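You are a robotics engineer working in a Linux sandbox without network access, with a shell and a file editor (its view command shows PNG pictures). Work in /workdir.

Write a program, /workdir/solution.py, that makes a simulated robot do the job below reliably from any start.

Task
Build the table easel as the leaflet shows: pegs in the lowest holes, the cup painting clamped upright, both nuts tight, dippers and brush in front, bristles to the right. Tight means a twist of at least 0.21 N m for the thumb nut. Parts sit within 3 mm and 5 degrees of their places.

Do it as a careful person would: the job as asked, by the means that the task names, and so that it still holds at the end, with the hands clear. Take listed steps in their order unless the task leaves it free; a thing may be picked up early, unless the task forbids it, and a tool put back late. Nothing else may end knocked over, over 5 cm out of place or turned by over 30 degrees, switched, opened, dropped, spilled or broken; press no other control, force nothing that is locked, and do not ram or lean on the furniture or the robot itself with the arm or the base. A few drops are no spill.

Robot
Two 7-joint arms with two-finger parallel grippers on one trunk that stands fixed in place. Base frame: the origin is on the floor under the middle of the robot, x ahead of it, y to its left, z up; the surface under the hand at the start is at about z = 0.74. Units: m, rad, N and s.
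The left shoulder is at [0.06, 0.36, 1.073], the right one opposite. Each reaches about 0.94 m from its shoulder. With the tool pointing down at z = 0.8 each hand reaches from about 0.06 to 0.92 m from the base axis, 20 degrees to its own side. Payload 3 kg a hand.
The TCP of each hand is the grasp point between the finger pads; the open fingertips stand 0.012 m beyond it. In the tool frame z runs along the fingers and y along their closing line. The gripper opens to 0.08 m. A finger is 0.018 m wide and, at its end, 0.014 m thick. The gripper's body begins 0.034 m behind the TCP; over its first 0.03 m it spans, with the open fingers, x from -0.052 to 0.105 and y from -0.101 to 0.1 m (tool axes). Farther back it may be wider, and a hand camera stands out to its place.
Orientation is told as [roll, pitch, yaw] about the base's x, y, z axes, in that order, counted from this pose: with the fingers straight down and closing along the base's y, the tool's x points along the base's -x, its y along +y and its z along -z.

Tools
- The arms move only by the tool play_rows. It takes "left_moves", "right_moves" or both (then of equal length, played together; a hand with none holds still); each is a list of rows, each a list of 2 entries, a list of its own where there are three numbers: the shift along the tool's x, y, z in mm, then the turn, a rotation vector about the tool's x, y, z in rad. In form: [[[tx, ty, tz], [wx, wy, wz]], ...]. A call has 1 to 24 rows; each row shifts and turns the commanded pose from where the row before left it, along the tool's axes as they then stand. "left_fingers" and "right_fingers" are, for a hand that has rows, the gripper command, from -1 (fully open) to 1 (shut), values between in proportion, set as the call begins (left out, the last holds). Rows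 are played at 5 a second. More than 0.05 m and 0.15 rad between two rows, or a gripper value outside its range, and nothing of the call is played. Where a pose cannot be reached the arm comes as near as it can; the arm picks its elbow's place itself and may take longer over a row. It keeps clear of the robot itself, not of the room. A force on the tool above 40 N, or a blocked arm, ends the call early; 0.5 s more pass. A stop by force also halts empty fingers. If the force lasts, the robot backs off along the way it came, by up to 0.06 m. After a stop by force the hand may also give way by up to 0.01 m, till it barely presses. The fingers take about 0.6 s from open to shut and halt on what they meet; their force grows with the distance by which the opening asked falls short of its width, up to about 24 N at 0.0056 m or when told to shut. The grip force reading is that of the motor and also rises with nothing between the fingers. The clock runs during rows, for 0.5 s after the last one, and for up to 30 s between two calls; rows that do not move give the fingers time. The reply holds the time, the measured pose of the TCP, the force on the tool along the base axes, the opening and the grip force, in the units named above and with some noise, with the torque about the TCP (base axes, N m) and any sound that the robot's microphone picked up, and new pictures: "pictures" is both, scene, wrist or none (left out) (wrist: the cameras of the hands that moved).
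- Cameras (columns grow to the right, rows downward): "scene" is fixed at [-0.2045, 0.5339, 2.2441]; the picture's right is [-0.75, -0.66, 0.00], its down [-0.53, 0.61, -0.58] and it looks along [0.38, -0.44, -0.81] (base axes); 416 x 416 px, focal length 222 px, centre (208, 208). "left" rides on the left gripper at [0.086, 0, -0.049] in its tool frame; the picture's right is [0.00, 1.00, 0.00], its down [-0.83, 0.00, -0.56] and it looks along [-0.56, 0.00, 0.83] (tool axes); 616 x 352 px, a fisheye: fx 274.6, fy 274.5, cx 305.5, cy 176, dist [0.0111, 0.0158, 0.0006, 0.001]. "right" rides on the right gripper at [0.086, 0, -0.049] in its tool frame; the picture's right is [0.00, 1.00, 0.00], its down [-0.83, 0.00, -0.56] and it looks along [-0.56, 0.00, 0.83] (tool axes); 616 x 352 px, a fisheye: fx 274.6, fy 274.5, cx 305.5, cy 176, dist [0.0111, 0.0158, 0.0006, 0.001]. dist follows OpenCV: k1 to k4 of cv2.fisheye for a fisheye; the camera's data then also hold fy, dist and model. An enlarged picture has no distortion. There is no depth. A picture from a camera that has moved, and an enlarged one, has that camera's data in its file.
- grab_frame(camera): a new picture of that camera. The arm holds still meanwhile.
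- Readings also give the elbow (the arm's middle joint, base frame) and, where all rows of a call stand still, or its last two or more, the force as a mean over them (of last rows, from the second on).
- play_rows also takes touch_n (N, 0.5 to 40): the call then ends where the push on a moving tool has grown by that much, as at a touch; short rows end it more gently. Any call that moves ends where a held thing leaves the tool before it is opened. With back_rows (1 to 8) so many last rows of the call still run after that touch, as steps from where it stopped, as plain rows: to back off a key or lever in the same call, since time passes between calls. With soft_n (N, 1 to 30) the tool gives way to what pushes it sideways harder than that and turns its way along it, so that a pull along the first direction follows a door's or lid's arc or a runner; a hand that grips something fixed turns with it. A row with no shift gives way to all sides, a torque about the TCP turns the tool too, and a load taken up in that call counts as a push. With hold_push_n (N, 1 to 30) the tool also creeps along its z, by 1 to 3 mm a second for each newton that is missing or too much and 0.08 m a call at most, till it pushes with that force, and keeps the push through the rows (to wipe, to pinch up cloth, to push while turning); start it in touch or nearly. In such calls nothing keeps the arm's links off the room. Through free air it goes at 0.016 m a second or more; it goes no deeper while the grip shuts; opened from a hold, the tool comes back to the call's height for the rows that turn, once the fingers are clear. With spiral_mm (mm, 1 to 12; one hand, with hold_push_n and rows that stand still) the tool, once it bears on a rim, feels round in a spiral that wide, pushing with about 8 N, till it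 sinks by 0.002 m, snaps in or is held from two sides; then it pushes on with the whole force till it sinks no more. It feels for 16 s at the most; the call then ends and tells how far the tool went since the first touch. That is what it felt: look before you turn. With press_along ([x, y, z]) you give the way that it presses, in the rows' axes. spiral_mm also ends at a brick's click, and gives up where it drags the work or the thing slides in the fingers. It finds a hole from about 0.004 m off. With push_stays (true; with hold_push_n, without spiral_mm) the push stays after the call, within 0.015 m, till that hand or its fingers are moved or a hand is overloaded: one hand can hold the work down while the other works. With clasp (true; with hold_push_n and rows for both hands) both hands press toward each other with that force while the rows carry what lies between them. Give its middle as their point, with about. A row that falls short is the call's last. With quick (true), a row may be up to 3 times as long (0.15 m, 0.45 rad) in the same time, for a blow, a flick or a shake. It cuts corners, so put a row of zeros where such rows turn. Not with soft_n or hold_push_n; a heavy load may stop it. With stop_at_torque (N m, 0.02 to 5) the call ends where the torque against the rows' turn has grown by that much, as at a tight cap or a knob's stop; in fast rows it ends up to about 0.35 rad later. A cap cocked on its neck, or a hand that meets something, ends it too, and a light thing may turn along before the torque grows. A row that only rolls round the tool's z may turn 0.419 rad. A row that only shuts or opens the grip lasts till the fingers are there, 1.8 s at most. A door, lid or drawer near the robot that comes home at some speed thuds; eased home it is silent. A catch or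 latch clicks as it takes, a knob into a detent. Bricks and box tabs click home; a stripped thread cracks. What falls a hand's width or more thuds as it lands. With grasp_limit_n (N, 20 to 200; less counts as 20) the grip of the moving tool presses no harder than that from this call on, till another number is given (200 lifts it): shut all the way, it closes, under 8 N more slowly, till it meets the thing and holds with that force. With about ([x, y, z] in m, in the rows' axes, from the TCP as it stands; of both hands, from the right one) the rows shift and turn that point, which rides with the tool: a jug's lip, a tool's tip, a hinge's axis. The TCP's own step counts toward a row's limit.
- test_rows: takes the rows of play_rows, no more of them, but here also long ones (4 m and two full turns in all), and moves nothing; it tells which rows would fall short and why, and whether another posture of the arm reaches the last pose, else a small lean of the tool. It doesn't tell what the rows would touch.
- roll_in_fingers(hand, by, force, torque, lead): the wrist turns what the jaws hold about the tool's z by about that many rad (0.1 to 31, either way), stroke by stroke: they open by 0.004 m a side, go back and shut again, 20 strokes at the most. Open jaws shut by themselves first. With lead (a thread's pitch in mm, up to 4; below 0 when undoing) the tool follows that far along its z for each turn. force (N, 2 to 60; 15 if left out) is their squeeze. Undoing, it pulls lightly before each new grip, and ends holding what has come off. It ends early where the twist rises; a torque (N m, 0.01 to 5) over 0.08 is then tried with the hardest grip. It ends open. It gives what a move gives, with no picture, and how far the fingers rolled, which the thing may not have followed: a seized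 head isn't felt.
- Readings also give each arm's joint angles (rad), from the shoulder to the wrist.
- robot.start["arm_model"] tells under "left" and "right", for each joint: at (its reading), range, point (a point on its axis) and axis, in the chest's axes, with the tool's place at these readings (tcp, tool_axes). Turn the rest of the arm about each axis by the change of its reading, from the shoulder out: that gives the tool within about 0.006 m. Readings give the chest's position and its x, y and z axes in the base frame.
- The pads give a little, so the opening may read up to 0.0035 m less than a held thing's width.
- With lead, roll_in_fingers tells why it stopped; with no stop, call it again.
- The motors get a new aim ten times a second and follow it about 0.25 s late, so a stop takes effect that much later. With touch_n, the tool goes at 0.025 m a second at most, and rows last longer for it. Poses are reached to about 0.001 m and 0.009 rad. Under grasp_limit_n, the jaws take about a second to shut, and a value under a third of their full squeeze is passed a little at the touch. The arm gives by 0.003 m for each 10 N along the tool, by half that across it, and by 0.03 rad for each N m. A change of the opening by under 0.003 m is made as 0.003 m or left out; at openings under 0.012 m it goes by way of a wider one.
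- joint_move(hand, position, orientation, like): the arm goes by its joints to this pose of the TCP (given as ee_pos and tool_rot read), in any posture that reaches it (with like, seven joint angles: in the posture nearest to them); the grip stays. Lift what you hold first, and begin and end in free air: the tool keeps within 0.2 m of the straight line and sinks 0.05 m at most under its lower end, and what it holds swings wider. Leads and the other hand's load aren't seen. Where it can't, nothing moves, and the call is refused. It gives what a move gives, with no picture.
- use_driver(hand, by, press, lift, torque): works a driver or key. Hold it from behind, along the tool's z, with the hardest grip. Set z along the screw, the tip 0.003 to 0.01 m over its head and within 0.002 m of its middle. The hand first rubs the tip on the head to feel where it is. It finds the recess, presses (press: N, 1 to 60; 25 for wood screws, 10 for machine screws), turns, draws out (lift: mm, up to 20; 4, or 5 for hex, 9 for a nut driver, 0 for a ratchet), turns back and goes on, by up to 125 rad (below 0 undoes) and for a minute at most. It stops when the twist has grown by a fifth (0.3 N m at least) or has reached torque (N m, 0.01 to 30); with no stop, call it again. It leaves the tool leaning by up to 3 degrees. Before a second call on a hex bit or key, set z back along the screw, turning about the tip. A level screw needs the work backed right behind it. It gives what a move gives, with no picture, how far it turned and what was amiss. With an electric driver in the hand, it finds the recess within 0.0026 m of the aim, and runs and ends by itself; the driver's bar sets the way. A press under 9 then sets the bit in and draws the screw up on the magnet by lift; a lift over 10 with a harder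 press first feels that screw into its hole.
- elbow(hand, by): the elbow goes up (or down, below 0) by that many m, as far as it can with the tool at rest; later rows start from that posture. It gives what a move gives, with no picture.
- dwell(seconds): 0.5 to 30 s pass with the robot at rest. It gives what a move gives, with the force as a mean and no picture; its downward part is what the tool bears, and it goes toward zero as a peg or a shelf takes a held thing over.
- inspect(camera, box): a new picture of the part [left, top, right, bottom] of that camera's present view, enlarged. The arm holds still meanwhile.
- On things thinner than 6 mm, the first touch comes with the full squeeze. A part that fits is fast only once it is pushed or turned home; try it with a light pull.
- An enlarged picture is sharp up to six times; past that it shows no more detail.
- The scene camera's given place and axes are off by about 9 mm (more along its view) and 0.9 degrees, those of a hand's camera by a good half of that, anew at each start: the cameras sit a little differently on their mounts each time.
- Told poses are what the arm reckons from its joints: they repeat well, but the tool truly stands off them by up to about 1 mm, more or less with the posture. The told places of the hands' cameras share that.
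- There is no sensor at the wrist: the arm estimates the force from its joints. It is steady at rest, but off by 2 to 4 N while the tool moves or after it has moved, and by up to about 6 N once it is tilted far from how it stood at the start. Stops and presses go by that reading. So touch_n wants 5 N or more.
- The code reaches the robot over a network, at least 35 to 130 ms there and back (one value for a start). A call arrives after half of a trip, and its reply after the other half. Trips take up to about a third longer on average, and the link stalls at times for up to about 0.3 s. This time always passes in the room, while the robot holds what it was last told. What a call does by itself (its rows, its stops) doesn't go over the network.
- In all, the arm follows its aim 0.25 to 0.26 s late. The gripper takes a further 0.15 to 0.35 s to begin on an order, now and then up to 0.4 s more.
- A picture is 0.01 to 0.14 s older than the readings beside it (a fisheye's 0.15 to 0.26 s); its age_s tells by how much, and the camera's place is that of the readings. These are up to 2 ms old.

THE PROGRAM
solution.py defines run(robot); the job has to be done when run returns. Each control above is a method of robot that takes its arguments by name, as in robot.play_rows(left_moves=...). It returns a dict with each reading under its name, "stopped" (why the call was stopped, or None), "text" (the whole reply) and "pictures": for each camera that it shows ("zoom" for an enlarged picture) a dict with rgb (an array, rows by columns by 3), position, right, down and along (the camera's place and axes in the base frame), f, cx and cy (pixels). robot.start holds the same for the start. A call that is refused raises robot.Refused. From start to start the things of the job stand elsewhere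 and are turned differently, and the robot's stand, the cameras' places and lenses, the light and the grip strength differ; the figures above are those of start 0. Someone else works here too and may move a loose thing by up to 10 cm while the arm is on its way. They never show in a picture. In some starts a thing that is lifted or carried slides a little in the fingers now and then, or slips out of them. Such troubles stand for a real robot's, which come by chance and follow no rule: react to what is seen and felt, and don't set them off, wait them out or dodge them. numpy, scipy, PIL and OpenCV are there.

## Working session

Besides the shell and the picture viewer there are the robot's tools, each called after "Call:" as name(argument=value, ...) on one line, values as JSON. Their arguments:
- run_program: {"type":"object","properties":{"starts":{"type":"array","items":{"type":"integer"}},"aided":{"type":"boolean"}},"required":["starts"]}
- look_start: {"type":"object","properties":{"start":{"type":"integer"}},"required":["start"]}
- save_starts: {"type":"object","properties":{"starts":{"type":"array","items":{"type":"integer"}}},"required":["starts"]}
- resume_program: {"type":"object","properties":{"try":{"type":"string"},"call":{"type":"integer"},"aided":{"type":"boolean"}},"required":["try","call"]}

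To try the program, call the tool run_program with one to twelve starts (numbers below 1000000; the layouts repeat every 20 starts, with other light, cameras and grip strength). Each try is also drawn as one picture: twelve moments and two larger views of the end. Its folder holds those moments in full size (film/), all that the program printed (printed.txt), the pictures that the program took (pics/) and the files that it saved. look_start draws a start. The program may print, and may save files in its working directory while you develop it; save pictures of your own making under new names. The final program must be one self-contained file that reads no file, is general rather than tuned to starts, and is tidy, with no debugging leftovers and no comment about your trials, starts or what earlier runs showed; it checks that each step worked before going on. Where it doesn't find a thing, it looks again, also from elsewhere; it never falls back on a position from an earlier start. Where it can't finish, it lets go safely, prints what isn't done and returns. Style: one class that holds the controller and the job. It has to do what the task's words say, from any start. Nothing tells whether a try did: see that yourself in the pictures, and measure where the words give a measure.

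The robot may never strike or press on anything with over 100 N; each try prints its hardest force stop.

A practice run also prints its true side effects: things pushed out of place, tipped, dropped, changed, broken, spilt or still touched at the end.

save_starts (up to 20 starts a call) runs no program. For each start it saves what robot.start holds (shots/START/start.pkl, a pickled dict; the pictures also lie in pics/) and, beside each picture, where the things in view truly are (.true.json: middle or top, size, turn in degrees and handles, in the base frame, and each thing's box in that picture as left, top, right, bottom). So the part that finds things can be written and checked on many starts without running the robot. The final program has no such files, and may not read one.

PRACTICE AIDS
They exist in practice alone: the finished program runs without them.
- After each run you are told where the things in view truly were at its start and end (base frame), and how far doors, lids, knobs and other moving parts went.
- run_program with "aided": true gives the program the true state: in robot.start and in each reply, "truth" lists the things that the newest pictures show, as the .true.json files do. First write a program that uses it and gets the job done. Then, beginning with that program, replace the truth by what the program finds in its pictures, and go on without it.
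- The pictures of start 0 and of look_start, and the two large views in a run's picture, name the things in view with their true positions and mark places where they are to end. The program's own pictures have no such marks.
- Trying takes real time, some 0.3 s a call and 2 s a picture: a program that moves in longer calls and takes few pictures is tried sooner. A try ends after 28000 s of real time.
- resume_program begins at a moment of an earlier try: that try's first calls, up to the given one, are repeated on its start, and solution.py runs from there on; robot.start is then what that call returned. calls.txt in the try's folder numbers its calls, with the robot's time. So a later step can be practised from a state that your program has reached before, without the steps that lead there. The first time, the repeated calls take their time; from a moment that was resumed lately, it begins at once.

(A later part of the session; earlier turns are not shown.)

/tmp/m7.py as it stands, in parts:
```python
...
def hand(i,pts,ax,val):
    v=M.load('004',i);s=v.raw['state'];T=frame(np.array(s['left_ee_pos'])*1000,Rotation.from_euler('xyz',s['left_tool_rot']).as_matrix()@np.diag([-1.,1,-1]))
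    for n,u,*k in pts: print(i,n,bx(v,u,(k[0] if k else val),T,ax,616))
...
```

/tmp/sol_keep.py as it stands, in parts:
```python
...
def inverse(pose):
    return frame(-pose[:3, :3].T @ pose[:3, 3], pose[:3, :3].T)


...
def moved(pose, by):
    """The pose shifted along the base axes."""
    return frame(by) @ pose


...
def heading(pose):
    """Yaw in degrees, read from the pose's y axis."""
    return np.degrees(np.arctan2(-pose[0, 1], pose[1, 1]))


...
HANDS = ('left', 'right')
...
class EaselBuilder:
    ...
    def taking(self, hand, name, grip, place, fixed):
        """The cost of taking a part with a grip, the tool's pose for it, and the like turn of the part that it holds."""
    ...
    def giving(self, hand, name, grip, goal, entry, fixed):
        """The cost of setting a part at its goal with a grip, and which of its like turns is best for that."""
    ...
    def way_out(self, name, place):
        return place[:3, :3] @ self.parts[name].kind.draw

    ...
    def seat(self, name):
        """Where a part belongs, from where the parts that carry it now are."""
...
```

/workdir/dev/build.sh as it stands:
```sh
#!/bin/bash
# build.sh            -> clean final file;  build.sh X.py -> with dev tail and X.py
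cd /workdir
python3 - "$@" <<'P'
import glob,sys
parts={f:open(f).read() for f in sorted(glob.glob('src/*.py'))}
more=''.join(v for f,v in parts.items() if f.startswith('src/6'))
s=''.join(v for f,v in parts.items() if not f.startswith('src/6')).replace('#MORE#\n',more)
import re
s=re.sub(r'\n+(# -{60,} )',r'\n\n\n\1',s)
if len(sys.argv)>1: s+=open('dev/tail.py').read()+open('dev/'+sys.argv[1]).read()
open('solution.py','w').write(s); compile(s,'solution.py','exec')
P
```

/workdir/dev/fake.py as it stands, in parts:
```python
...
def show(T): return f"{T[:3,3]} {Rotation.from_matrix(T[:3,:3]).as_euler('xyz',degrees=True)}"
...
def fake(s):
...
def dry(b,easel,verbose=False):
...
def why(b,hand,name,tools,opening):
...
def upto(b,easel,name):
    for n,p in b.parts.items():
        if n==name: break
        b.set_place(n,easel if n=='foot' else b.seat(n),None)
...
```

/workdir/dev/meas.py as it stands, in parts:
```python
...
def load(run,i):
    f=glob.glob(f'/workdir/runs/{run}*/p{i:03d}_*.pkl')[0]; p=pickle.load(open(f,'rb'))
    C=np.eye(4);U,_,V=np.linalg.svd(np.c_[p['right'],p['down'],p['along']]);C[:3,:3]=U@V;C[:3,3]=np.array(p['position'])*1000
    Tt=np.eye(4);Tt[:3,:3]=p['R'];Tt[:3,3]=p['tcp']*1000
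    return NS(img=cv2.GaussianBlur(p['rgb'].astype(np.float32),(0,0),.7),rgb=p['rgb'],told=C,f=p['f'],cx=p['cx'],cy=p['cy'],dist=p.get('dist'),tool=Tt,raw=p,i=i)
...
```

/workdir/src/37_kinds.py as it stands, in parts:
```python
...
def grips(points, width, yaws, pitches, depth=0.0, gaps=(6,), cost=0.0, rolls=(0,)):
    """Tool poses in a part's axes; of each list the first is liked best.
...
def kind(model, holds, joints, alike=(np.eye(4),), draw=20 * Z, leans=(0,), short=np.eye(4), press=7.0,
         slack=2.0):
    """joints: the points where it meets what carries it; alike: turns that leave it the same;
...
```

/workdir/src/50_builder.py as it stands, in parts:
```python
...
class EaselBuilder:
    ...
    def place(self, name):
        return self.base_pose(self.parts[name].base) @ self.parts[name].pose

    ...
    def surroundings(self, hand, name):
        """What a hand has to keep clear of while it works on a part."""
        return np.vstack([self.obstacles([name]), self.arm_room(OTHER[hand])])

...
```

```bash
cd /workdir; cat src/35_arm.py dev/tail.py dev/fake.py dev/l.sh dev/v.py; ls runs; nproc; free -g
```

```text
# ---------------------------------------------------------------- the arm and its room

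HANDS = ('left', 'right')
OTHER = {'left': 'right', 'right': 'left'}
DOWN = spin(Y, 180)
OPEN = 80.0
HAND_BLOCKS = np.array([box(-21, 21, -102, 102, -60, -34), box(-30, 30, -102, 102, -106, -60),
                        box(-52, -20, -17, 17, -82, -46), box(20, 85, -6, 6, -100, -66),
                        box(-45, 45, -35, 35, -170, -105), box(-30, 30, -95, 95, -150, -106)])
CAMERA_MOUNT, CAMERA_BLOCKS = shift(90, 0, -65.5) @ spin(Y, -34), np.array([box(-13, 13, -13, 13, -13, 13)])
WRIST_BLOCKS = np.array([box(-46, 46, -46, 46, -90, 50), box(46, 136, -52, 52, -50, 48)])
FOREARM_BLOCKS = np.array([box(-60, 60, -60, 60, 100, 440), box(-55, 55, 30, 120, -55, 200)])


def finger_blocks(opening):
    return np.array([box(-half, half, side * opening / 2, side * (opening / 2 + thick), z0, z1) for side in (1, -1)
                     for half, thick, z0, z1 in ((9, 14, -8, 12), (10.5, 22, -20, -8), (10.5, 27, -34, -20))])


def frames(origins, x_axes, z_axes):
    poses = np.tile(np.eye(4), (len(origins), 1, 1))
    poses[:, :3] = np.stack([x_axes, np.cross(z_axes, x_axes), z_axes, origins], 2)
    return poses


def posture(arm, positions, directions):
    """How the arm stands, elbow up, with the tool at these positions and pointing in these directions."""
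    flange = positions - 207 * directions
    side = unit(np.cross(Z, flange - arm.shoulder))
    back = unit(np.cross(side, directions))
    wrist = flange + 88 * back
    span = np.linalg.norm(wrist - arm.shoulder, axis=1, keepdims=True)
    out = (wrist - arm.shoulder) / span
    ahead = (span ** 2 + 327 ** 2 - 393 ** 2) / (2 * span)
    elbow = arm.shoulder + ahead * out + np.sqrt(np.maximum(327 ** 2 - ahead ** 2, 0)) * np.cross(out, side)
    forearm = unit(wrist - elbow)
    bend = np.degrees(np.arctan2(-(forearm * back).sum(1), (forearm * directions).sum(1))) - 12
    return Record(side=side, back=back, span=span[:, 0], bend=bend, lean=np.abs((directions * side).sum(1)),
                  wrist=frames(flange, back, directions), forearm=frames(wrist, unit(np.cross(side, forearm)), -forearm))


def twist(arm, tools):
    """The last joint's angle in degrees, counted from the middle of its range."""
    back = posture(arm, tools[:, :3, 3], tools[:, :3, 2]).back
    turn = np.arctan2((back * tools[:, :3, 1]).sum(1), (back * tools[:, :3, 0]).sum(1))
    return wrapped(np.degrees(turn) - arm.middle)


def strain(arm, tools):
    """How awkward tool poses are for the arm: 0 at ease, 1 at the limit."""
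    stance = posture(arm, tools[:, :3, 3], tools[:, :3, 2])
    return np.max([(stance.span - 660) / 48, (330 - stance.span) / 60, (10 - stance.bend) / 30,
                   (stance.bend - 120) / 30, (stance.lean - 0.3) / 0.45, (np.abs(twist(arm, tools)) - 125) / 30,
                   (0.6 + tools[:, 2, 2]) / 0.4, np.zeros(len(tools))], 0)


def forward(arm, joints):
    """For rows of joint angles: the tool poses, and how each joint moves them (by 300 mm and rad)."""
    poses, lines = np.tile(np.eye(4), (len(joints), 1, 1)), []
    for point, axis, change in zip(arm.points, arm.axes, (joints - arm.joints).T):
        lines.append((poses[:, :3, :3] @ point + poses[:, :3, 3], poses[:, :3, :3] @ axis))
        turn = np.tile(np.eye(4), (len(joints), 1, 1))
        turn[:, :3, :3] = Rotation.from_rotvec(np.outer(change, axis)).as_matrix()
        poses = poses @ frame(point) @ turn @ frame(-point)
    poses = poses @ arm.first
    return poses, np.stack([np.hstack([np.cross(axis, poses[:, :3, 3] - point) / 300, axis]) for point, axis in lines], 2)


def joints_for(arm, tools):
    """The joint angles, elbow up, that put the tool at each of the poses."""
    out = tools[:, :3, 3] - 207 * tools[:, :3, 2] - arm.shoulder
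    joints = np.tile([0, 0.3, 0, 1.9, 0, 1.0, 0], (len(tools), 1))
    joints[:, 0] = np.arctan2(out[:, 1], out[:, 0]) * np.sign(arm.axes[0, 2])
    joints[:, 6] = np.radians(twist(arm, tools) + arm.middle) * arm.sense
    for _ in range(25):
        poses, gains = forward(arm, joints)
        turn = Rotation.from_matrix(tools[:, :3, :3] @ poses[:, :3, :3].swapaxes(1, 2)).as_rotvec()
        upright = -joints * (0, 0, 0.5, 0, 0.15, 0, 0)
        error = np.hstack([(tools - poses)[:, :3, 3] / 300, turn]) - (gains @ upright[..., None])[..., 0]
        change = upright + (np.linalg.pinv(gains) @ error[..., None])[..., 0]
        joints += change / np.maximum(1, np.abs(change).max(1, keepdims=True) / 0.3)
    return joints


def glide(start, end, step):
    """Poses from start to end, which differ in position only."""
    return np.linspace(start, end, int(np.linalg.norm(end - start) / step) + 2)


def rows_through(start, legs):
    """Rows for play_rows that lead from start through legs of (pose, longest step)."""
    rows = []
    for end, step in legs:
        turn = as_six(inverse(start) @ end)[3:]
        count = int(max(np.linalg.norm((end - start)[:3, 3]) / step, np.linalg.norm(turn) / 0.145)) + 1
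        stride = start[:3, :3].T @ (end - start)[:3, 3] / count
        rows += [[Rotation.from_rotvec(-turn * k / count).apply(stride).tolist(), (turn / count).tolist()]
                 for k in range(count)]
        start = end
    return rows


def solids(poses, blocks, margin=0.0):
    """Blocks placed at poses: for each its centre, its three axes and its half sizes."""
    poses = np.reshape(poses, (-1, 1, 4, 4))
    placed = np.empty((len(poses), len(blocks), 5, 3))
    placed[:, :, 1:4] = poses[..., :3, :3].swapaxes(-1, -2)
    placed[:, :, 0] = np.einsum('pbij,bi->pbj', placed[:, :, 1:4], blocks.mean(1)) + poses[..., :3, 3]
    placed[:, :, 4] = (blocks[:, 1] - blocks[:, 0]) / 2 + margin
    return placed


def arm_solids(arm, tools, margin=0.0):
    stance, inward = posture(arm, tools[:, :3, 3], tools[:, :3, 2]), np.diag([1, -np.sign(arm.middle), 1, 1])
    return np.hstack([solids(tools, HAND_BLOCKS, margin), solids(tools @ CAMERA_MOUNT, CAMERA_BLOCKS, margin),
                      solids(stance.wrist, WRIST_BLOCKS, margin), solids(stance.forearm @ inward, FOREARM_BLOCKS, margin)])


def clearance(moving, fixed, plenty=40.0):
    """For each set of moving solids, the least gap to the fixed ones (negative where they overlap)."""
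    def half_extent(items, axes):
        return np.einsum('nai,ni->na', np.abs(axes @ items[:, 1:4].swapaxes(1, 2)), items[:, 4])

    flat = moving.reshape(-1, 5, 3)
    apart = np.abs(flat[:, None, 0] - fixed[:, 0]) - half_extent(flat, np.eye(3))[:, None] - half_extent(fixed, np.eye(3))
    i, j = np.nonzero(apart.max(2) < plenty)
    a, b = flat[i], fixed[j]
    axes = np.hstack([a[:, 1:4], b[:, 1:4], unit(np.cross(a[:, 1:4, None], b[:, None, 1:4]) + 1e-6).reshape(-1, 9, 3)])
    gaps = np.abs(np.einsum('nai,ni->na', axes, b[:, 0] - a[:, 0])) - half_extent(a, axes) - half_extent(b, axes)
    least = np.full(len(flat), plenty)
    np.minimum.at(least, i, gaps.max(1))
    return least.reshape(moving.shape[:2]).min(1)


# ======================================================== development only
import pickle, os, glob, traceback
np.set_printoptions(precision=2, suppress=True, linewidth=200)
DEV = Record(calls=0, n=0, t0=time.time(), quiet=False)
def show(T): return f"{T[:3,3]} {Rotation.from_matrix(T[:3,:3]).as_euler('xyz',degrees=True)}"
def log(*a): print(f'[{DEV.calls}]', *a)
class Proxy:
    def __init__(s, robot): s.r = robot; s.start = robot.start; s.Refused = robot.Refused
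    def __getattr__(s, k):
        def f(**kw):
            r = getattr(s.r, k)(**kw); DEV.calls += 1
            for l in r['text'].split('\n'):
                if l and not l.startswith(('left_','right_','time_s','chest','left joints','right joints','taken','every row')) and 'times; it has' not in l: log('   >>', k, l[:300])
            if r.get('stopped'): log('   STOP', r['stopped'][:200])
            return r
        return f
_snap = EaselBuilder.snap
def snap(self, hand, points=None):
    v = _snap(self, hand, points); v.n = DEV.n; DEV.n += 1
    d = dict(vars(v)); d['image'] = (v.image * 255).round().astype(np.uint8); d['fits'] = []; d['call'] = DEV.calls
    v.dump = d; pickle.dump(d, open(f'v{v.n:03d}.pkl', 'wb'))
    return v
EaselBuilder.snap = snap
_fit = fit
def fit(model, guess, views, doubt, cover=(), search=True):
    r = _fit(model, guess, views, doubt, cover, search)
    name = [k for k, m in globals().items() if m is model][0]
    for v in views:
        if hasattr(v, 'dump'):
            v.dump['fits'].append(dict(name=name, guess=guess, pose=r.pose, score=r.score, doubt=doubt, cover=list(cover), count=len(r.points)))
            pickle.dump(v.dump, open(f'v{v.n:03d}.pkl', 'wb'))
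            if not DEV.quiet: log(f'   fit v{v.n} {name} score {r.score:.2f} n {len(r.points)} change', as_six(inverse(guess) @ r.pose) * [1, 1, 1, 57.3, 57.3, 57.3])
    return r
def wrap(name, before=None, after=None):
    f = getattr(EaselBuilder, name, None)
    if f is None: return
    def g(self, *a, **k):
        if before: before(self, *a, **k)
        r = f(self, *a, **k)
        if after: after(self, r, *a, **k)
        return r
    setattr(EaselBuilder, name, g)
def save(self, tag):
    d = {k: v for k, v in vars(self).items() if k != 'robot'}
    pickle.dump((d, DEV.calls, DEV.n), open(f'state_{DEV.calls:04d}.pkl', 'wb'))
    log(f'=== STATE {tag} robot time {self.readings["time_s"]} real {time.time() - DEV.t0:.0f}')
def restore(robot, runid, call):
    self = EaselBuilder.__new__(EaselBuilder)
    d, DEV.calls, DEV.n = pickle.load(open(glob.glob(f'/workdir/runs/{runid}*/state_{call:04d}.pkl')[0], 'rb'))
    vars(self).update(d); self.robot = Proxy(robot); self.readings.update(robot.start)
    for item in LEAFLET: vars(self.parts[item.name]).update(vars(item))
    for a in self.arms.values(): a.park = frame(a.shoulder * (1, 1.12, 1) + (350, 0, 50)) @ DOWN
    return self
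def quiet(v): DEV.quiet = v
wrap('detect', lambda s, *a, **k: quiet(True), lambda s, r, *a, **k: (quiet(False), log('   detect', np.array([f.score for f in r[:6]]))))
wrap('calibrate', None, lambda s, r, h: log('calib', h, r.x[:3], r.x[3:6] * 1000, 'tilt', r.x[12:] * 1000, 'foot', show(s.place('foot')), 'res', np.abs(r.fun[:-15]).reshape(-1, 6).max(0)))
wrap('find_loose', None, lambda s, r, n, *a, **k: log('found', n, show(s.place(n))))
wrap('find_tray', None, lambda s, r, *a: log('tray', show(s.tray)))
wrap('observe', None, lambda s, r, n, d, v: [log('   obs', k, show(s.place(k))) for k in n])
wrap('gap_doubt', None, lambda s, r, n, d, p: log('   gap', np.sqrt(np.diag(r)), 'off', as_six(inverse(s.seat(n[0])) @ s.place(n[0]))[:3]) if len(n) > 1 else 0)
def ori(p,yaw=0,pitch=0,roll=0): return frame(p)@spin(Z,yaw)@spin(X,roll)@spin(Y,-pitch)@DOWN
_play = EaselBuilder.play
def play(self, hand, legs, **o):
    r = _play(self, hand, legs, **o)
    if legs[-1][1] < 16:
        d = as_six(inverse(legs[-1][0]) @ self.tool(hand))
        log(f'   play {hand} {o} to', legs[-1][0][:3, 3], 'err', (self.tool(hand) - legs[-1][0])[:3, 3], d[3:] * 1000, 'F', np.array(self.readings[hand + '_contact_force']), f'w {self.opening(hand):.1f}')
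    return r
EaselBuilder.play = play
wrap('set_fingers', None, lambda s, r, h, o: log('   fingers', h, o, s.opening(h), s.readings[h + '_grasp_force'], 'F', np.array(s.readings[h + '_contact_force'])))
wrap('take', lambda s, n, p: log('TAKE', n, p.hand, f'{p.cost:.1f}', show(p.tool @ DOWN), 'opening', p.grip.opening))
wrap('put', lambda s, n, *a, **k: log('PUT', n))
wrap('choose_site', None, lambda s, r: log('site', show(inverse(s.tray) @ r), show(r)))
wrap('install', None, lambda s, r, n, *a, **k: (log('  off seat', as_six(inverse(s.seat(n)) @ s.place(n)) * [1, 1, 1, 57.3, 57.3, 57.3]) if s.parts[n].on else 0, save(s, n)))
def swivel(b, hand):
    arm = b.arms[hand]; t = b.told(hand); st = posture(arm, t[None, :3, 3], t[None, :3, 2])
    e = np.array(b.readings[hand + '_elbow']) * 1000
    return f"{hand} tcp {t[:3,3].round()} tw {twist(arm, t[None])[0]:.0f} lean {st.lean[0]:.2f} elbow {e.round()} side {(e - arm.shoulder) @ st.side[0]:.0f} q {np.array(b.readings[hand + '_joint angles'])} t {b.readings['time_s']}"
wrap('follow', None, lambda s, r, h, p, j: log('   went', [tuple(x) for x in p[1:-1, :3, 3].round().astype(int).tolist()], swivel(s, h), 'dq', np.abs(np.array(s.readings[h + '_joint angles']) - j[-1]).max().round(2)))
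def steps(robot, runid, call, names, prep=None):
    if runid: b = restore(robot, runid, call)
    else:
        b = EaselBuilder(Proxy(robot)); b.survey(); b.site = b.choose_site(); save(b, 'survey')
    if prep: prep(b)
    try:
        for n in names: b.install(n)
    except Exception:
        log(traceback.format_exc()[-900:]); save(b, 'crash')
    return b
_slide = EaselBuilder.slide
def slide(self, hand, legs, **o):
    p = self.tool(hand)[:3, 3].copy(); EaselBuilder.play = _play
    try: r = _slide(self, hand, legs, **o)
    finally: EaselBuilder.play = play
    log(f'   slide {hand} {o} by', legs[-1][0], 'left', p + legs[-1][0] - self.tool(hand)[:3, 3], 'F', np.array(self.readings[hand + '_contact_force']), f'w {self.opening(hand):.1f}')
    return r
EaselBuilder.slide = slide
import subprocess,pickle,json,glob
subprocess.run('cp /workdir/solution.py /tmp/sol_keep.py; /workdir/dev/build.sh; cp /workdir/solution.py /tmp/sol_clean.py; cp /tmp/sol_keep.py /workdir/solution.py',shell=True)
exec(compile(open('/tmp/sol_clean.py').read(),'/tmp/sol_clean.py','exec'))
np.set_printoptions(precision=2,suppress=True,linewidth=220)
def show(T): return f"{T[:3,3]} {Rotation.from_matrix(T[:3,:3]).as_euler('xyz',degrees=True)}"
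def truth(s):
    out={}
    for h in('scene','left','right'):
        for t in json.load(open(f'/workdir/shots/{s}/pics/000_{h}.true.json'))['things']: out[(t['name'],tuple(t['centre']))]=t
    return list(out.values())
def fake(s):
    b=EaselBuilder(Record(start=pickle.load(open(f'/workdir/shots/{s}/start.pkl','rb'))));tr=truth(s)
    g=lambda n:[t for t in tr if t['name']==n]
    P=lambda t:shift(t['centre'][0]*1000,t['centre'][1]*1000,752)@spin(Z,t['yaw']+90)
    p=g('small cup painting')[0];u=g('easel upright')[0];b.tray=P(p)
    for n,part in b.parts.items():
        if part.holder is not None: b.set_place(n,b.tray@part.holder,None)
    for n,k in(('foot','easel foot'),('ledge','dark easel ledge'),('clamp','easel clamp bar'),('rail','easel head rail')): b.set_place(n,P(g(k)[0]),None)
    for n,k in(('nut','thumb nut'),('dipper','small steel dipper')):
        for side,t in zip(('right','left'),sorted(g(k),key=lambda t:-t['centre'][1])): b.set_place(f'{side} {n}',P(t),None)
    return b
def dry(b,easel,verbose=False):
    keep={n:(p.pose,p.base) for n,p in b.parts.items()};out={}
    for n,p in b.parts.items():
        goal=easel if n=='foot' else b.seat(n)
        pl=b.plan(n,b.place(n),goal@p.kind.short,p.entry if n!='foot' else 10*Z)
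        out[n]=pl;b.set_place(n,goal,None)
        if verbose and pl: print(n,pl.hand,'%.1f'%pl.cost,show(pl.tool@DOWN),'|',show(goal@pl.turn@pl.grip.pose@DOWN))
    for n,p in b.parts.items(): p.pose,p.base=keep[n]
    return out
NAMES=['body1','body2','blackbox','stalk','link7','bump','camera','wrist1','wrist2','forearm','disc']+['fing']*6
def why(b,hand,name,tools,opening):
    arm=b.arms[hand];best=[]
    mv=np.hstack([arm_solids(arm,tools),solids(tools,finger_blocks(opening))])
    obs={n:solids(b.place(n),p.kind.model.blocks)[0] for n,p in b.parts.items() if n!=name and p.pose is not None}
    obs['tray']=solids(b.tray,TRAY.blocks)[0];obs['room']=solids(b.tray,ROOM_BLOCKS)[0]
    for k in range(mv.shape[1]):
        for n,o in obs.items():
            c=clearance(mv[:,k:k+1],o).min()
            if c<(3 if k>10 else 10): best.append((round(c,1),NAMES[k],n))
    return f"strain {strain(arm,tools).max():.2f} "+str([(float(a),x,y) for a,x,y in sorted(best)[:4]])
def upto(b,easel,name):
    for n,p in b.parts.items():
        if n==name: break
        b.set_place(n,easel if n=='foot' else b.seat(n),None)
def state(run,call):
    b=EaselBuilder.__new__(EaselBuilder);d,_,_=pickle.load(open(glob.glob(f'/workdir/runs/{run}*/state_{call:04d}.pkl')[0],'rb'));vars(b).update(d)
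    for item in LEAFLET: vars(b.parts[item.name]).update(vars(item))
    return b
def lv(run,i):
    d=pickle.load(open(glob.glob(f'/workdir/runs/{run}*/v{i:03d}.pkl')[0],'rb'));v=Record(**d)
    v.image=d['image'].astype(np.float32)/255;return v
#!/bin/bash
# last run's log, short
d=$(ls -d /workdir/runs/${1:-*}*/ | tail -1); grep -v -E "${2:-NOTHING}" $d/printed.txt | grep -v '>> play_rows stopped' | sed -E 's/ elbow .* t ([0-9.]+) dq/ t \1 dq/; s/went .* (left|right) tcp/went \1/; s/the force on the tool changed by.*/touch/' | cut -c1-${3:-200}
"""python3 dev/v.py RUN 'idx list' cols cell [nofit|crop|name]  -> /tmp/a.png with the fits drawn"""
import sys
exec(open('/workdir/dev/off.py').read())
def lv(run,i):
    d=pickle.load(open(glob.glob(f'/workdir/runs/{run}*/v{i:03d}.pkl')[0],'rb'));v=Record(**d)
    v.image=d['image'].astype(np.float32)/255;v.rgb=(v.image**2*255);return v
def drawv(v,fits,k=2,crop=False):
    im=cv2.resize(np.ascontiguousarray((v.image[...,::-1]**1.5*255).astype(np.uint8)),None,fx=k,fy=k,interpolation=cv2.INTER_CUBIC);A=[]
    for f in fits:
        u,n,_,_=outline(globals()[f['name']],f['pose'],v,f.get('cover',()))
        if not len(u): continue
        s,o=edge_profile(v,u,n,5);s=widened(s,o,.8)[0][:,10];A.append(u)
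        for a,b in zip(u,s): cv2.circle(im,tuple(np.round((a+.5)*k-.5).astype(int)),1,(0,255,0) if b>.4 else (0,0,255),-1)
    if crop and A:
        A=np.vstack(A)*k;lo=np.maximum(A.min(0)-40,0).astype(int);hi=(A.max(0)+40).astype(int);im=im[lo[1]:hi[1],lo[0]:hi[0]]
    return np.ascontiguousarray(im)
if __name__=='__main__' and len(sys.argv)>2:
    a=sys.argv;idx=list(eval(a[2]));mode=a[5] if len(a)>5 else ''
    ims=[]
    for i in idx:
        v=lv(a[1],i);F=[] if mode=='nofit' else v.fits
        if len(F)>6: F=[f for f in F if f['score']>.55]
        ims.append(drawv(v,F,2,mode=='crop'))
    sheet(ims,int(a[3]) if len(a)>3 else 3,int(a[4]) if len(a)>4 else 616,labels=[f'v{i}' for i in idx])
002_start1
003_start0
004_start0
005_start0
006_start3
007_start0
008_start0
009_start0
010_start16
011_start16
012_start3
013_start3
014_start3
015_start3
016_start3
017_start3
018_start3
019_start3
020_start3
021_start3
022_start3
023_start3
024_start3
025_start3
026_start3
027_start3
028_start3
029_start3
030_start3
031_start3
032_start3
033_start3
034_start3
035_start3
036_start3
2
               total        used        free      shared  buff/cache   available
Mem:               3           0           3           0           0           3
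Swap:              0           0           0
```

View /workdir/start0/pics/000_scene.png

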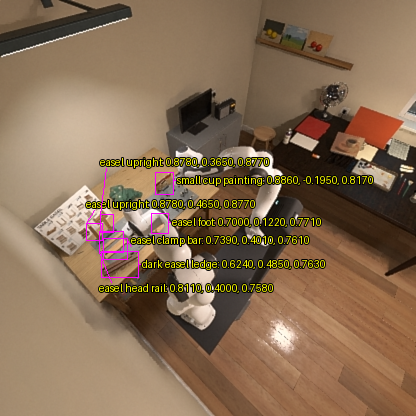

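```bash
cd /workdir; cat > /tmp/t1.py <<'E'
exec(open('/workdir/dev/fake.py').read())
sites=pickle.load(open('/workdir/dev/sites.pkl','rb'))
print(type(sites))
for s in range(20):
    b=fake(s);site=sites[s];b.site=site
    out=dry(b,site)
    print(s,show(inverse(b.tray)@site),'tray',b.tray[:2,3].round(),round(heading(b.tray)),' '.join(f"{p.hand[0]}{p.cost:.0f}" if p else 'NONE' for p in out.values()))
    for n,pl in out.items():
        if pl: continue
        b=fake(s);b.site=site;upto(b,site,n);p=b.parts[n]
        for h in HANDS:
            fx=b.surroundings(h,n)
            t=min(b.taking(h,n,g,b.place(n),fx)[0] for g in p.kind.grips);g_=min(b.giving(h,n,g,b.seat(n)@p.kind.short,p.entry,fx)[0] for g in p.kind.grips)
            print('     ',n,h,'take %.1f give %.1f'%(t,g_),b.place(n)[:3,3].round(),b.seat(n)[:3,3].round())
E
python3 /tmp/t1.py
```

```text
<class 'dict'>
0 [-215.  290.    0.] [ 0.  0. 30.] tray [ 886. -195.] 0 l0 l10 l2 r10 r8 l6 r16 l3 l2 r4 r10 NONE NONE r2 r0 l10
      right nut left take inf give 4.5 [716. -94. 752.] [751.  26. 986.]
      right nut right take 0.0 give inf [716. -94. 752.] [751.  26. 986.]
      left nut left take inf give 0.0 [ 716. -154.  752.] [651. 199. 986.]
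      left nut right take 0.0 give inf [ 716. -154.  752.] [651. 199. 986.]
1 [-215.  310.    0.] [ 0.  0. 30.] tray [ 864. -322.] -5 r1 l9 l2 r9 r8 l9 r9 l3 l6 r2 r2 r2 r5 r0 r0 r14
2 [-215.  310.    0.] [ 0.  0. 15.] tray [ 896. -355.] 0 r4 l8 l2 r11 r8 r22 r13 l7 l6 r0 r1 r0 r3 r2 r0 r14
3 [-215.  290.    0.] [ 0.  0. 30.] tray [ 891. -293.] -1 r1 l10 l2 r10 r8 l8 r13 l4 l4 r2 r2 r3 r4 r0 r2 r13
4 [-215.  290.    0.] [ 0.  0. 30.] tray [ 868. -258.] -2 l0 l10 l2 r10 r8 l6 r10 l3 l2 r2 r2 r2 r6 r2 r2 l12
5 [-215.  310.    0.] [ 0.  0. 15.] tray [ 886. -180.] 2 l1 l9 l1 r10 r8 l11 r17 l3 l3 r2 r11 r6 NONE r0 r2 l10
      left nut left take inf give 0.0 [ 715. -147.  752.] [665. 228. 986.]
      left nut right take 0.2 give inf [ 715. -147.  752.] [665. 228. 986.]
6 [-215.  310.    0.] [ 0.  0. 30.] tray [ 864. -332.] -3 r2 l10 l2 r10 r8 l7 r8 l2 l4 r1 r1 r0 r1 r2 r0 r15
7 [-215.  290.    0.] [ 0.  0. 30.] tray [ 895. -290.] 0 r0 l10 l2 r10 r8 l8 r13 l4 l3 r2 r2 r3 r3 r1 r0 r13
8 [-215.  330.    0.] [0. 0. 0.] tray [ 889. -254.] 0 l1 l6 l1 r9 r8 l6 r15 l3 l2 r0 r10 r0 NONE r0 r0 r12
      left nut left take inf give 0.0 [ 706. -222.  752.] [709. 176. 986.]
      left nut right take 0.1 give inf [ 706. -222.  752.] [709. 176. 986.]
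9 [-215.  290.    0.] [ 0.  0. 30.] tray [ 879. -185.] 0 l1 l10 l2 r10 NONE l6 r15 l3 l2 r4 r10 l8 NONE r1 r0 l10
      left peg left take inf give 2.1 [ 795. -145.  768.] [637. 205. 801.]
      left peg right take inf give 1.4 [ 795. -145.  768.] [637. 205. 801.]
      left nut left take inf give 0.0 [ 728. -164.  752.] [644. 209. 986.]
      left nut right take 0.1 give inf [ 728. -164.  752.] [644. 209. 986.]
10 [-215.  290.    0.] [ 0.  0. 30.] tray [ 851. -277.] -4 r0 l10 l2 r11 r8 l6 r8 l3 l6 r1 r2 r1 r4 r2 r0 l11
11 [-215.  290.    0.] [ 0.  0. 30.] tray [ 893. -263.] 0 r5 l10 l2 r10 r8 l16 r13 l3 l2 r2 r2 r4 r6 r1 r0 r13
12 [-215.  310.    0.] [ 0.  0. 15.] tray [ 875. -215.] -3 l1 l7 l1 r10 r8 l13 r14 l2 l5 r1 r12 r5 NONE r2 r0 l10
      left nut left take inf give 0.0 [ 708. -165.  752.] [690. 211. 986.]
      left nut right take 0.0 give inf [ 708. -165.  752.] [690. 211. 986.]
13 [-215.  290.    0.] [ 0.  0. 30.] tray [ 878. -278.] -1 l6 l10 l2 r10 r8 NONE r11 l3 l2 r2 r2 r2 r3 r0 r2 r14
      ledge left take 1.8 give 4.5 [648. 319. 752.] [689.  27. 808.]
      ledge right take inf give 5.1 [648. 319. 752.] [689.  27. 808.]
14 [-215.  290.    0.] [ 0.  0. 30.] tray [ 904. -188.] 3 l1 l10 l2 r10 r8 l6 r20 l1 l9 r5 r9 NONE NONE r0 r0 l11
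      right nut left take inf give 6.0 [729. -97. 752.] [758.  26. 986.]
      right nut right take 0.1 give inf [729. -97. 752.] [758.  26. 986.]
      left nut left take inf give 0.0 [ 722. -158.  752.] [649. 193. 986.]
      left nut right take 0.0 give inf [ 722. -158.  752.] [649. 193. 986.]
15 [-215.  330.    0.] [0. 0. 0.] tray [ 869. -260.] -3 l1 l6 l1 r9 r8 l6 r12 l2 l3 r0 r8 r0 NONE r0 r0 l12
      left nut left take inf give 0.0 [ 702. -212.  752.] [712. 179. 986.]
      left nut right take 0.0 give inf [ 702. -212.  752.] [712. 179. 986.]
16 [-215.  370.    0.] [ 0.  0. 30.] tray [ 849. -399.] -5 r0 l9 l2 r10 r8 l8 r6 l4 l7 r1 r1 r0 r2 r0 r0 r16
17 [-215.  310.    0.] [ 0.  0. 30.] tray [ 893. -306.] 0 r0 l10 l2 r9 r8 l8 r13 l3 l3 r2 r2 r3 r3 r2 r0 r14
18 [-215.  290.    0.] [ 0.  0. 30.] tray [ 845. -262.] -3 r0 l10 l2 r11 r8 l6 r7 l1 l2 r1 r2 r0 r3 r2 r0 l10
19 [-215.  290.    0.] [ 0.  0. 30.] tray [ 876. -273.] -3 r1 l10 l2 r10 r8 l6 r11 l3 l5 r2 r3 r3 NONE r2 r0 l13
      left nut left take inf give 0.0 [ 709. -223.  752.] [662. 133. 986.]
      left nut right take 0.0 give inf [ 709. -223.  752.] [662. 133. 986.]
```

```bash
cd /workdir; cat > /tmp/t2.py <<'E'
exec(open('/workdir/dev/fake.py').read())
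sites=pickle.load(open('/workdir/dev/sites.pkl','rb'))
b=fake(9);b.site=site=sites[9];upto(b,site,'left peg');n='left peg'
for h in HANDS:
  for pitch in (10,16,22,28,34,40):
    g=grips([(-18,0,0)],14,(0,),(pitch,),depth=6)[0]
    t=b.place(n)@g.pose
    print(h,pitch,why(b,h,n,np.array([t,moved(t,b.way_out(n,b.place(n)))]),g.opening),'| give',why(b,h,n,np.array([b.seat(n)@b.parts[n].kind.short@g.pose]),g.opening))
for k in ('right nut','left nut','right dipper','left dipper','left peg'): print(k,(inverse(b.tray)@b.place(k))[:3,3])
E
python3 /tmp/t2.py; sed -n 1,200p runs/036_start3/printed.txt | cut -c1-220 | head -70
```

```text
left 10 strain 2.09 [(0.4, 'fing', 'left nut')] | give strain 0.00 [(-6.0, 'blackbox', 'left upright'), (8.5, 'wrist1', 'left upright')]
left 16 strain 1.82 [(-0.1, 'fing', 'left nut')] | give strain 0.01 [(0.8, 'blackbox', 'left upright')]
left 22 strain 1.59 [(-0.7, 'fing', 'left nut'), (7.8, 'camera', 'brush')] | give strain 0.20 [(8.0, 'blackbox', 'left upright')]
left 28 strain 1.41 [(-3.6, 'camera', 'brush'), (-1.4, 'fing', 'left nut'), (7.3, 'body1', 'right dipper')] | give strain 0.40 []
left 34 strain 1.29 [(-10.2, 'camera', 'brush'), (-2.2, 'fing', 'left nut'), (0.3, 'camera', 'tray'), (2.7, 'fing', 'left nut')] | give strain 0.61 []
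left 40 strain 1.23 [(-10.8, 'camera', 'tray'), (-6.5, 'camera', 'brush'), (-3.0, 'fing', 'left nut'), (-2.4, 'stalk', 'brush')] | give strain 0.86 []
right 10 strain 0.00 [(0.4, 'fing', 'left nut')] | give strain 0.00 [(-6.0, 'blackbox', 'left upright')]
right 16 strain 0.00 [(-0.1, 'fing', 'left nut')] | give strain 0.00 [(0.8, 'blackbox', 'left upright')]
right 22 strain 0.10 [(-0.7, 'fing', 'left nut'), (7.8, 'camera', 'brush')] | give strain 0.00 [(8.0, 'blackbox', 'left upright')]
right 28 strain 0.40 [(-3.6, 'camera', 'brush'), (-1.4, 'fing', 'left nut'), (7.3, 'body1', 'right dipper')] | give strain 0.16 []
right 34 strain 0.69 [(-10.2, 'camera', 'brush'), (-2.2, 'fing', 'left nut'), (0.3, 'camera', 'tray'), (2.7, 'fing', 'left nut')] | give strain 0.46 []
right 40 strain 0.98 [(-10.8, 'camera', 'tray'), (-6.5, 'camera', 'brush'), (-3.0, 'fing', 'left nut'), (-2.4, 'stalk', 'brush')] | give strain 0.75 []
right nut [-170.  100.    0.]
left nut [-151.   21.    0.]
right dipper [-170.  -30.    0.]
left dipper [-170.  -90.    0.]
left peg [-84.  40.  16.]
[365] TAKE right dipper right 0.5 [ 720.73 -379.95  781.7 ] [ -0. -20. -30.] opening 46
[366]    went [(410, -404, 1123), (704, -371, 833)] right tcp [ 705. -370.  834.] tw -77 lean 0.18 elbow [ 297. -335. 1296.] side 15 q [ 0.17  0.57 -0.19  2.05 -0.31  0.25  0.84] t 665.9 dq 0.04
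[367]    fingers right 80.0 80.0 0.0 F [-1.3 -0.2  0.2]
[368]    fit v68 DIPPER score 0.74 n 226 change [-0.41 -2.03  0.38 -0.17 -0.08 -0.  ]
[368]    obs right dipper [ 721.24 -382.27  752.06] [ -0.1   -0.05 -30.  ]
[369]    play right {'right_fingers': -0.1499999999999999} to [ 710.87 -376.17  809.94] err [ 0.03 -0.03 -0.34] [ 0.11  0.98 -0.09] F [-0.4  2.   1.8] w 46.0
[370]    play right {'touch_n': 7} to [ 719.76 -381.35  781.76] err [-0.36 -0.45  0.14] [ 0.11  0.98 -0.09] F [-0.6  1.3  2. ] w 46.0
[371]    fingers right 0 35.2 22.8 F [-0.6  1.3  1.4]
[372]    play right {} to [ 719.76 -381.35  801.76] err [-0.46 -0.25 -0.56] [ 0.11  0.98 -0.09] F [ 0.   0.3 -0.3] w 35.2
[372] PUT right dipper
[375]    went [(719, -382, 870), (609, -83, 870)] right tcp [671. -52. 825.] tw -43 lean 0.02 elbow [ 292. -246. 1273.] side -1 q [ 0.45  0.66  0.02  1.93  0.04  0.21 -0.07] t 679.4 dq 0.01
[376]    play right {} to [671.75 -51.31 811.03] err [ 0.05  0.01 -0.23] [-3.41 -2.18 -2.86] F [-1.7  1.5  1.1] w 35.2
[377]    fit v69 DIPPER score 0.69 n 134 change [ 0.11 -0.53  1.03  0.23 -0.87 -0.04]
[377]    fit v69 FOOT score 0.78 n 181 change [ 0.36  0.16 -0.05  0.1   0.02  0.1 ]
[377]    obs right dipper [673.95 -50.37 781.83] [ 0.12 -1.13 29.17]
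[377]    obs foot [680.46  -0.36 753.09] [-0.04 -0.15 29.07]
[377]    gap [1.2  0.66 0.56] off [ 0.08 -0.57 22.8 ]
[378]    went [(618, 183, 1139), (550, 164, 969)] left tcp [550. 165. 969.] tw 3 lean 0.31 elbow [ 135.  331. 1390.] side -9 q [ 0.27 -0.01  0.1   2.46  0.73  0.43 -1.31] t 682.9 dq 0.1
[379]    fit v70 DIPPER score 0.68 n 111 change [-1.93 -0.4  -1.32 -0.3   0.12  0.05]
[379]    fit v70 FOOT score 0.81 n 232 change [-0.89 -0.65 -2.74  0.16  0.43 -0.37]
[379]    obs right dipper [673.32 -50.64 782.18] [ 0.13 -1.17 29.16]
[379]    obs foot [681.    -0.22 752.87] [-0.04 -0.11 28.86]
[379]    gap [0.29 0.3  0.28] off [-1.01 -0.48 23.33]
[380]    play right {} to [672.87 -50.05 807.39] err [-0.37 -0.45 -0.09] [ 0.71 -2.56 -5.69] F [-0.2  2.5  1.2] w 35.2
[381]    slide right {} by [ 0.29  0.47 -3.91] left [-0.21 -0.43  0.09] F [-1.   1.   0.9] w 35.2
[382]    slide right {'touch_n': 6} by [-0.2  -0.42 -8.91] left [0.7  0.68 0.09] F [ 0.5 -0.1  1.2] w 35.2
[383]    >> play_rows stopped in row 8 (right hand): the force on the tool changed by as much as was asked; the commanded pose now lies on the row's line, as far along as the tool got
[383]    STOP stopped in row 8 (right hand): the force on the tool changed by as much as was asked; the commanded pose now lies on the row's line, as far along as the tool got
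[383]    slide right {'touch_n': 7.0} by [  0.75   0.63 -11.01] left [ 0.55 -1.07 -5.11] F [-1.7  2.   2. ] w 35.2
[384]    fingers right 46 46.199999999999996 0.0 F [-1.2  2.2  1.7]
[385]    slide right {} by [ 0.44 -0.93 36.09] left [0.04 0.27 0.69] F [-0.1  1.4  0.8] w 46.2
[385]    gap [2.41 2.33 2.35] off [-0.  0.  0.]
[386]    went [(673, -50, 824), (596, -94, 931)] right tcp [596. -94. 931.] tw -42 lean 0.02 elbow [ 205. -290. 1357.] side -1 q [ 0.44  0.26  0.02  2.18  0.02  0.51 -0.07] t 694.1 dq 0.02
[387]    fingers right 80.0 80.0 0.1 F [0.  1.9 1.2]
[388]    fit v71 DIPPER score 0.80 n 169 change [ 0.74  1.06 -0.01 -0.29 -0.46  0.  ]
[388]    fit v71 FOOT score 0.85 n 246 change [-0.03  0.44  0.7  -0.05 -0.49  0.22]
[388]    obs right dipper [673.91 -49.02 758.92] [-0.33 -0.73 28.93]
[388]    obs foot [681.02  -0.25 752.91] [-0.12 -0.39 28.93]
[388]   off seat [ 0.22  0.74  0.12 -0.21 -0.35  0.  ]
[388] === STATE right dipper robot time 695.3 real 44
[388] TAKE left dipper right 1.5 [ 721.42 -320.13  781.7 ] [  0. -20. -15.] opening 46
[389]    went [(596, -94, 931), (703, -315, 833)] right tcp [ 703. -316.  833.] tw -66 lean 0.12 elbow [ 295. -323. 1297.] side 11 q [ 0.21  0.56 -0.15  2.07 -0.22  0.19  0.58] t 697.5 dq 0.01
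[390]    fit v72 DIPPER score 0.79 n 226 change [-0.99 -1.56  0.45 -0.01 -0.01  0.  ]
[390]    obs left dipper [ 722.25 -321.76  752.05] [  0.02  -0.01 -15.  ]
[391]    play right {'right_fingers': -0.1499999999999999} to [ 710.67 -318.67  809.94] err [-0.17  0.77  0.06] [-2.72  4.02  0.31] F [-0.7 -0.4  1.1] w 46.0
[392]    play right {'touch_n': 7} to [ 720.59 -321.32  781.75] err [-0.69  0.82  0.65] [-3.05  4.    2.2 ] F [-1.3  2.3  1.9] w 46.0
[393]    fingers right 0 34.8 23.0 F [-1.2  2.2  1.7]
[394]    play right {} to [ 720.59 -321.32  801.75] err [-0.39  0.82  0.15] [-2.72  5.02  0.32] F [-0.8  1.  -0.8] w 34.8
[394] PUT left dipper
[396]    went [(650, -325, 920), (633, 19, 826)] right tcp [633.  20. 826.] tw -50 lean 0.03 elbow [ 274. -214. 1272.] side 1 q [ 0.6   0.66 -0.02  1.92 -0.05  0.21  0.14] t 708.5 dq 0.01
[397]    play right {} to [632.73  18.9  810.95] err [ 0.37 -1.   -0.15] [-0.58  7.79  0.62] F [-0.3  0.8  1.9] w 34.8
[398]    fit v73 DIPPER score 0.71 n 142 change [ 0.02 -0.84  0.54 -0.15 -0.83  0.03]
[398]    fit v73 FOOT score 0.83 n 123 change [ 0.29  0.09 -0.61 -0.01  0.49  0.  ]
[398]    obs left dipper [635.78  18.9  781.21] [-0.12 -0.87 28.93]
[398]    obs foot [681.23   0.39 752.84] [-0.11 -0.35 28.82]
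[398]    gap [1.15 0.71 0.55] off [-0.72 -1.93 22.63]
[399]    went [(550, 165, 969), (546, 174, 929)] left tcp [547. 174. 929.] tw 1 lean 0.31 elbow [ 158.  324. 1382.] side -12 q [ 0.27  0.07  0.11  2.48  0.87  0.35 -1.46] t 711.4 dq 0.08
[400]    fit v74 DIPPER score 0.68 n 112 change [-1.33 -0.54  0.3  -0.44  1.18  0.07]
[400]    fit v74 FOOT score 0.82 n 186 change [-0.97 -0.68 -0.46  0.12  0.44 -0.2 ]
[400]    obs left dipper [635.31  18.56 781.1 ] [-0.15 -0.66 28.95]
[400]    obs foot [681.31   0.31 752.83] [-0.08 -0.32 28.8 ]
[400]    gap [0.31 0.27 0.24] off [-1.36 -1.88 22.5 ]
[401]    play right {} to [633.47  20.26 808.02] err [-0.27 -0.96 -0.72] [6.58 2.98 3.88] F [-0.5  1.4  0.3] w 34.8
[402]    slide right {} by [ 0.29  1.15 -3.28] left [-0.41  0.45  0.02] F [-2.3 -0.7  1.5] w 34.8
[403]    slide right {'touch_n': 6} by [-0.36  0.47 -8.98] left [ 0.34 -0.53 -0.88] F [-0.3  1.3  1.7] w 34.8
[404]    >> play_rows stopped in row 10 (right hand): the force on the tool changed by as much as was asked; the commanded pose now lies on the row's line, as far along as the tool got
[404]    STOP stopped in row 10 (right hand): the force on the tool changed by as much as was asked; the commanded pose now lies on the row's line, as far along as the tool got
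[404]    slide right {'touch_n': 7.0} by [  0.41  -0.52 -11.97] left [ 0.11 -0.62 -4.97] F [-0.7  0.6  1.9] w 34.8
[405]    fingers right 46 45.699999999999996 0.2 F [-0.8  0.5  1.6]
[406]    slide right {} by [-0.02 -0.68 36.22] left [-0.02  0.62  0.02] F [-0.7  0.7  0.4] w 45.7
```

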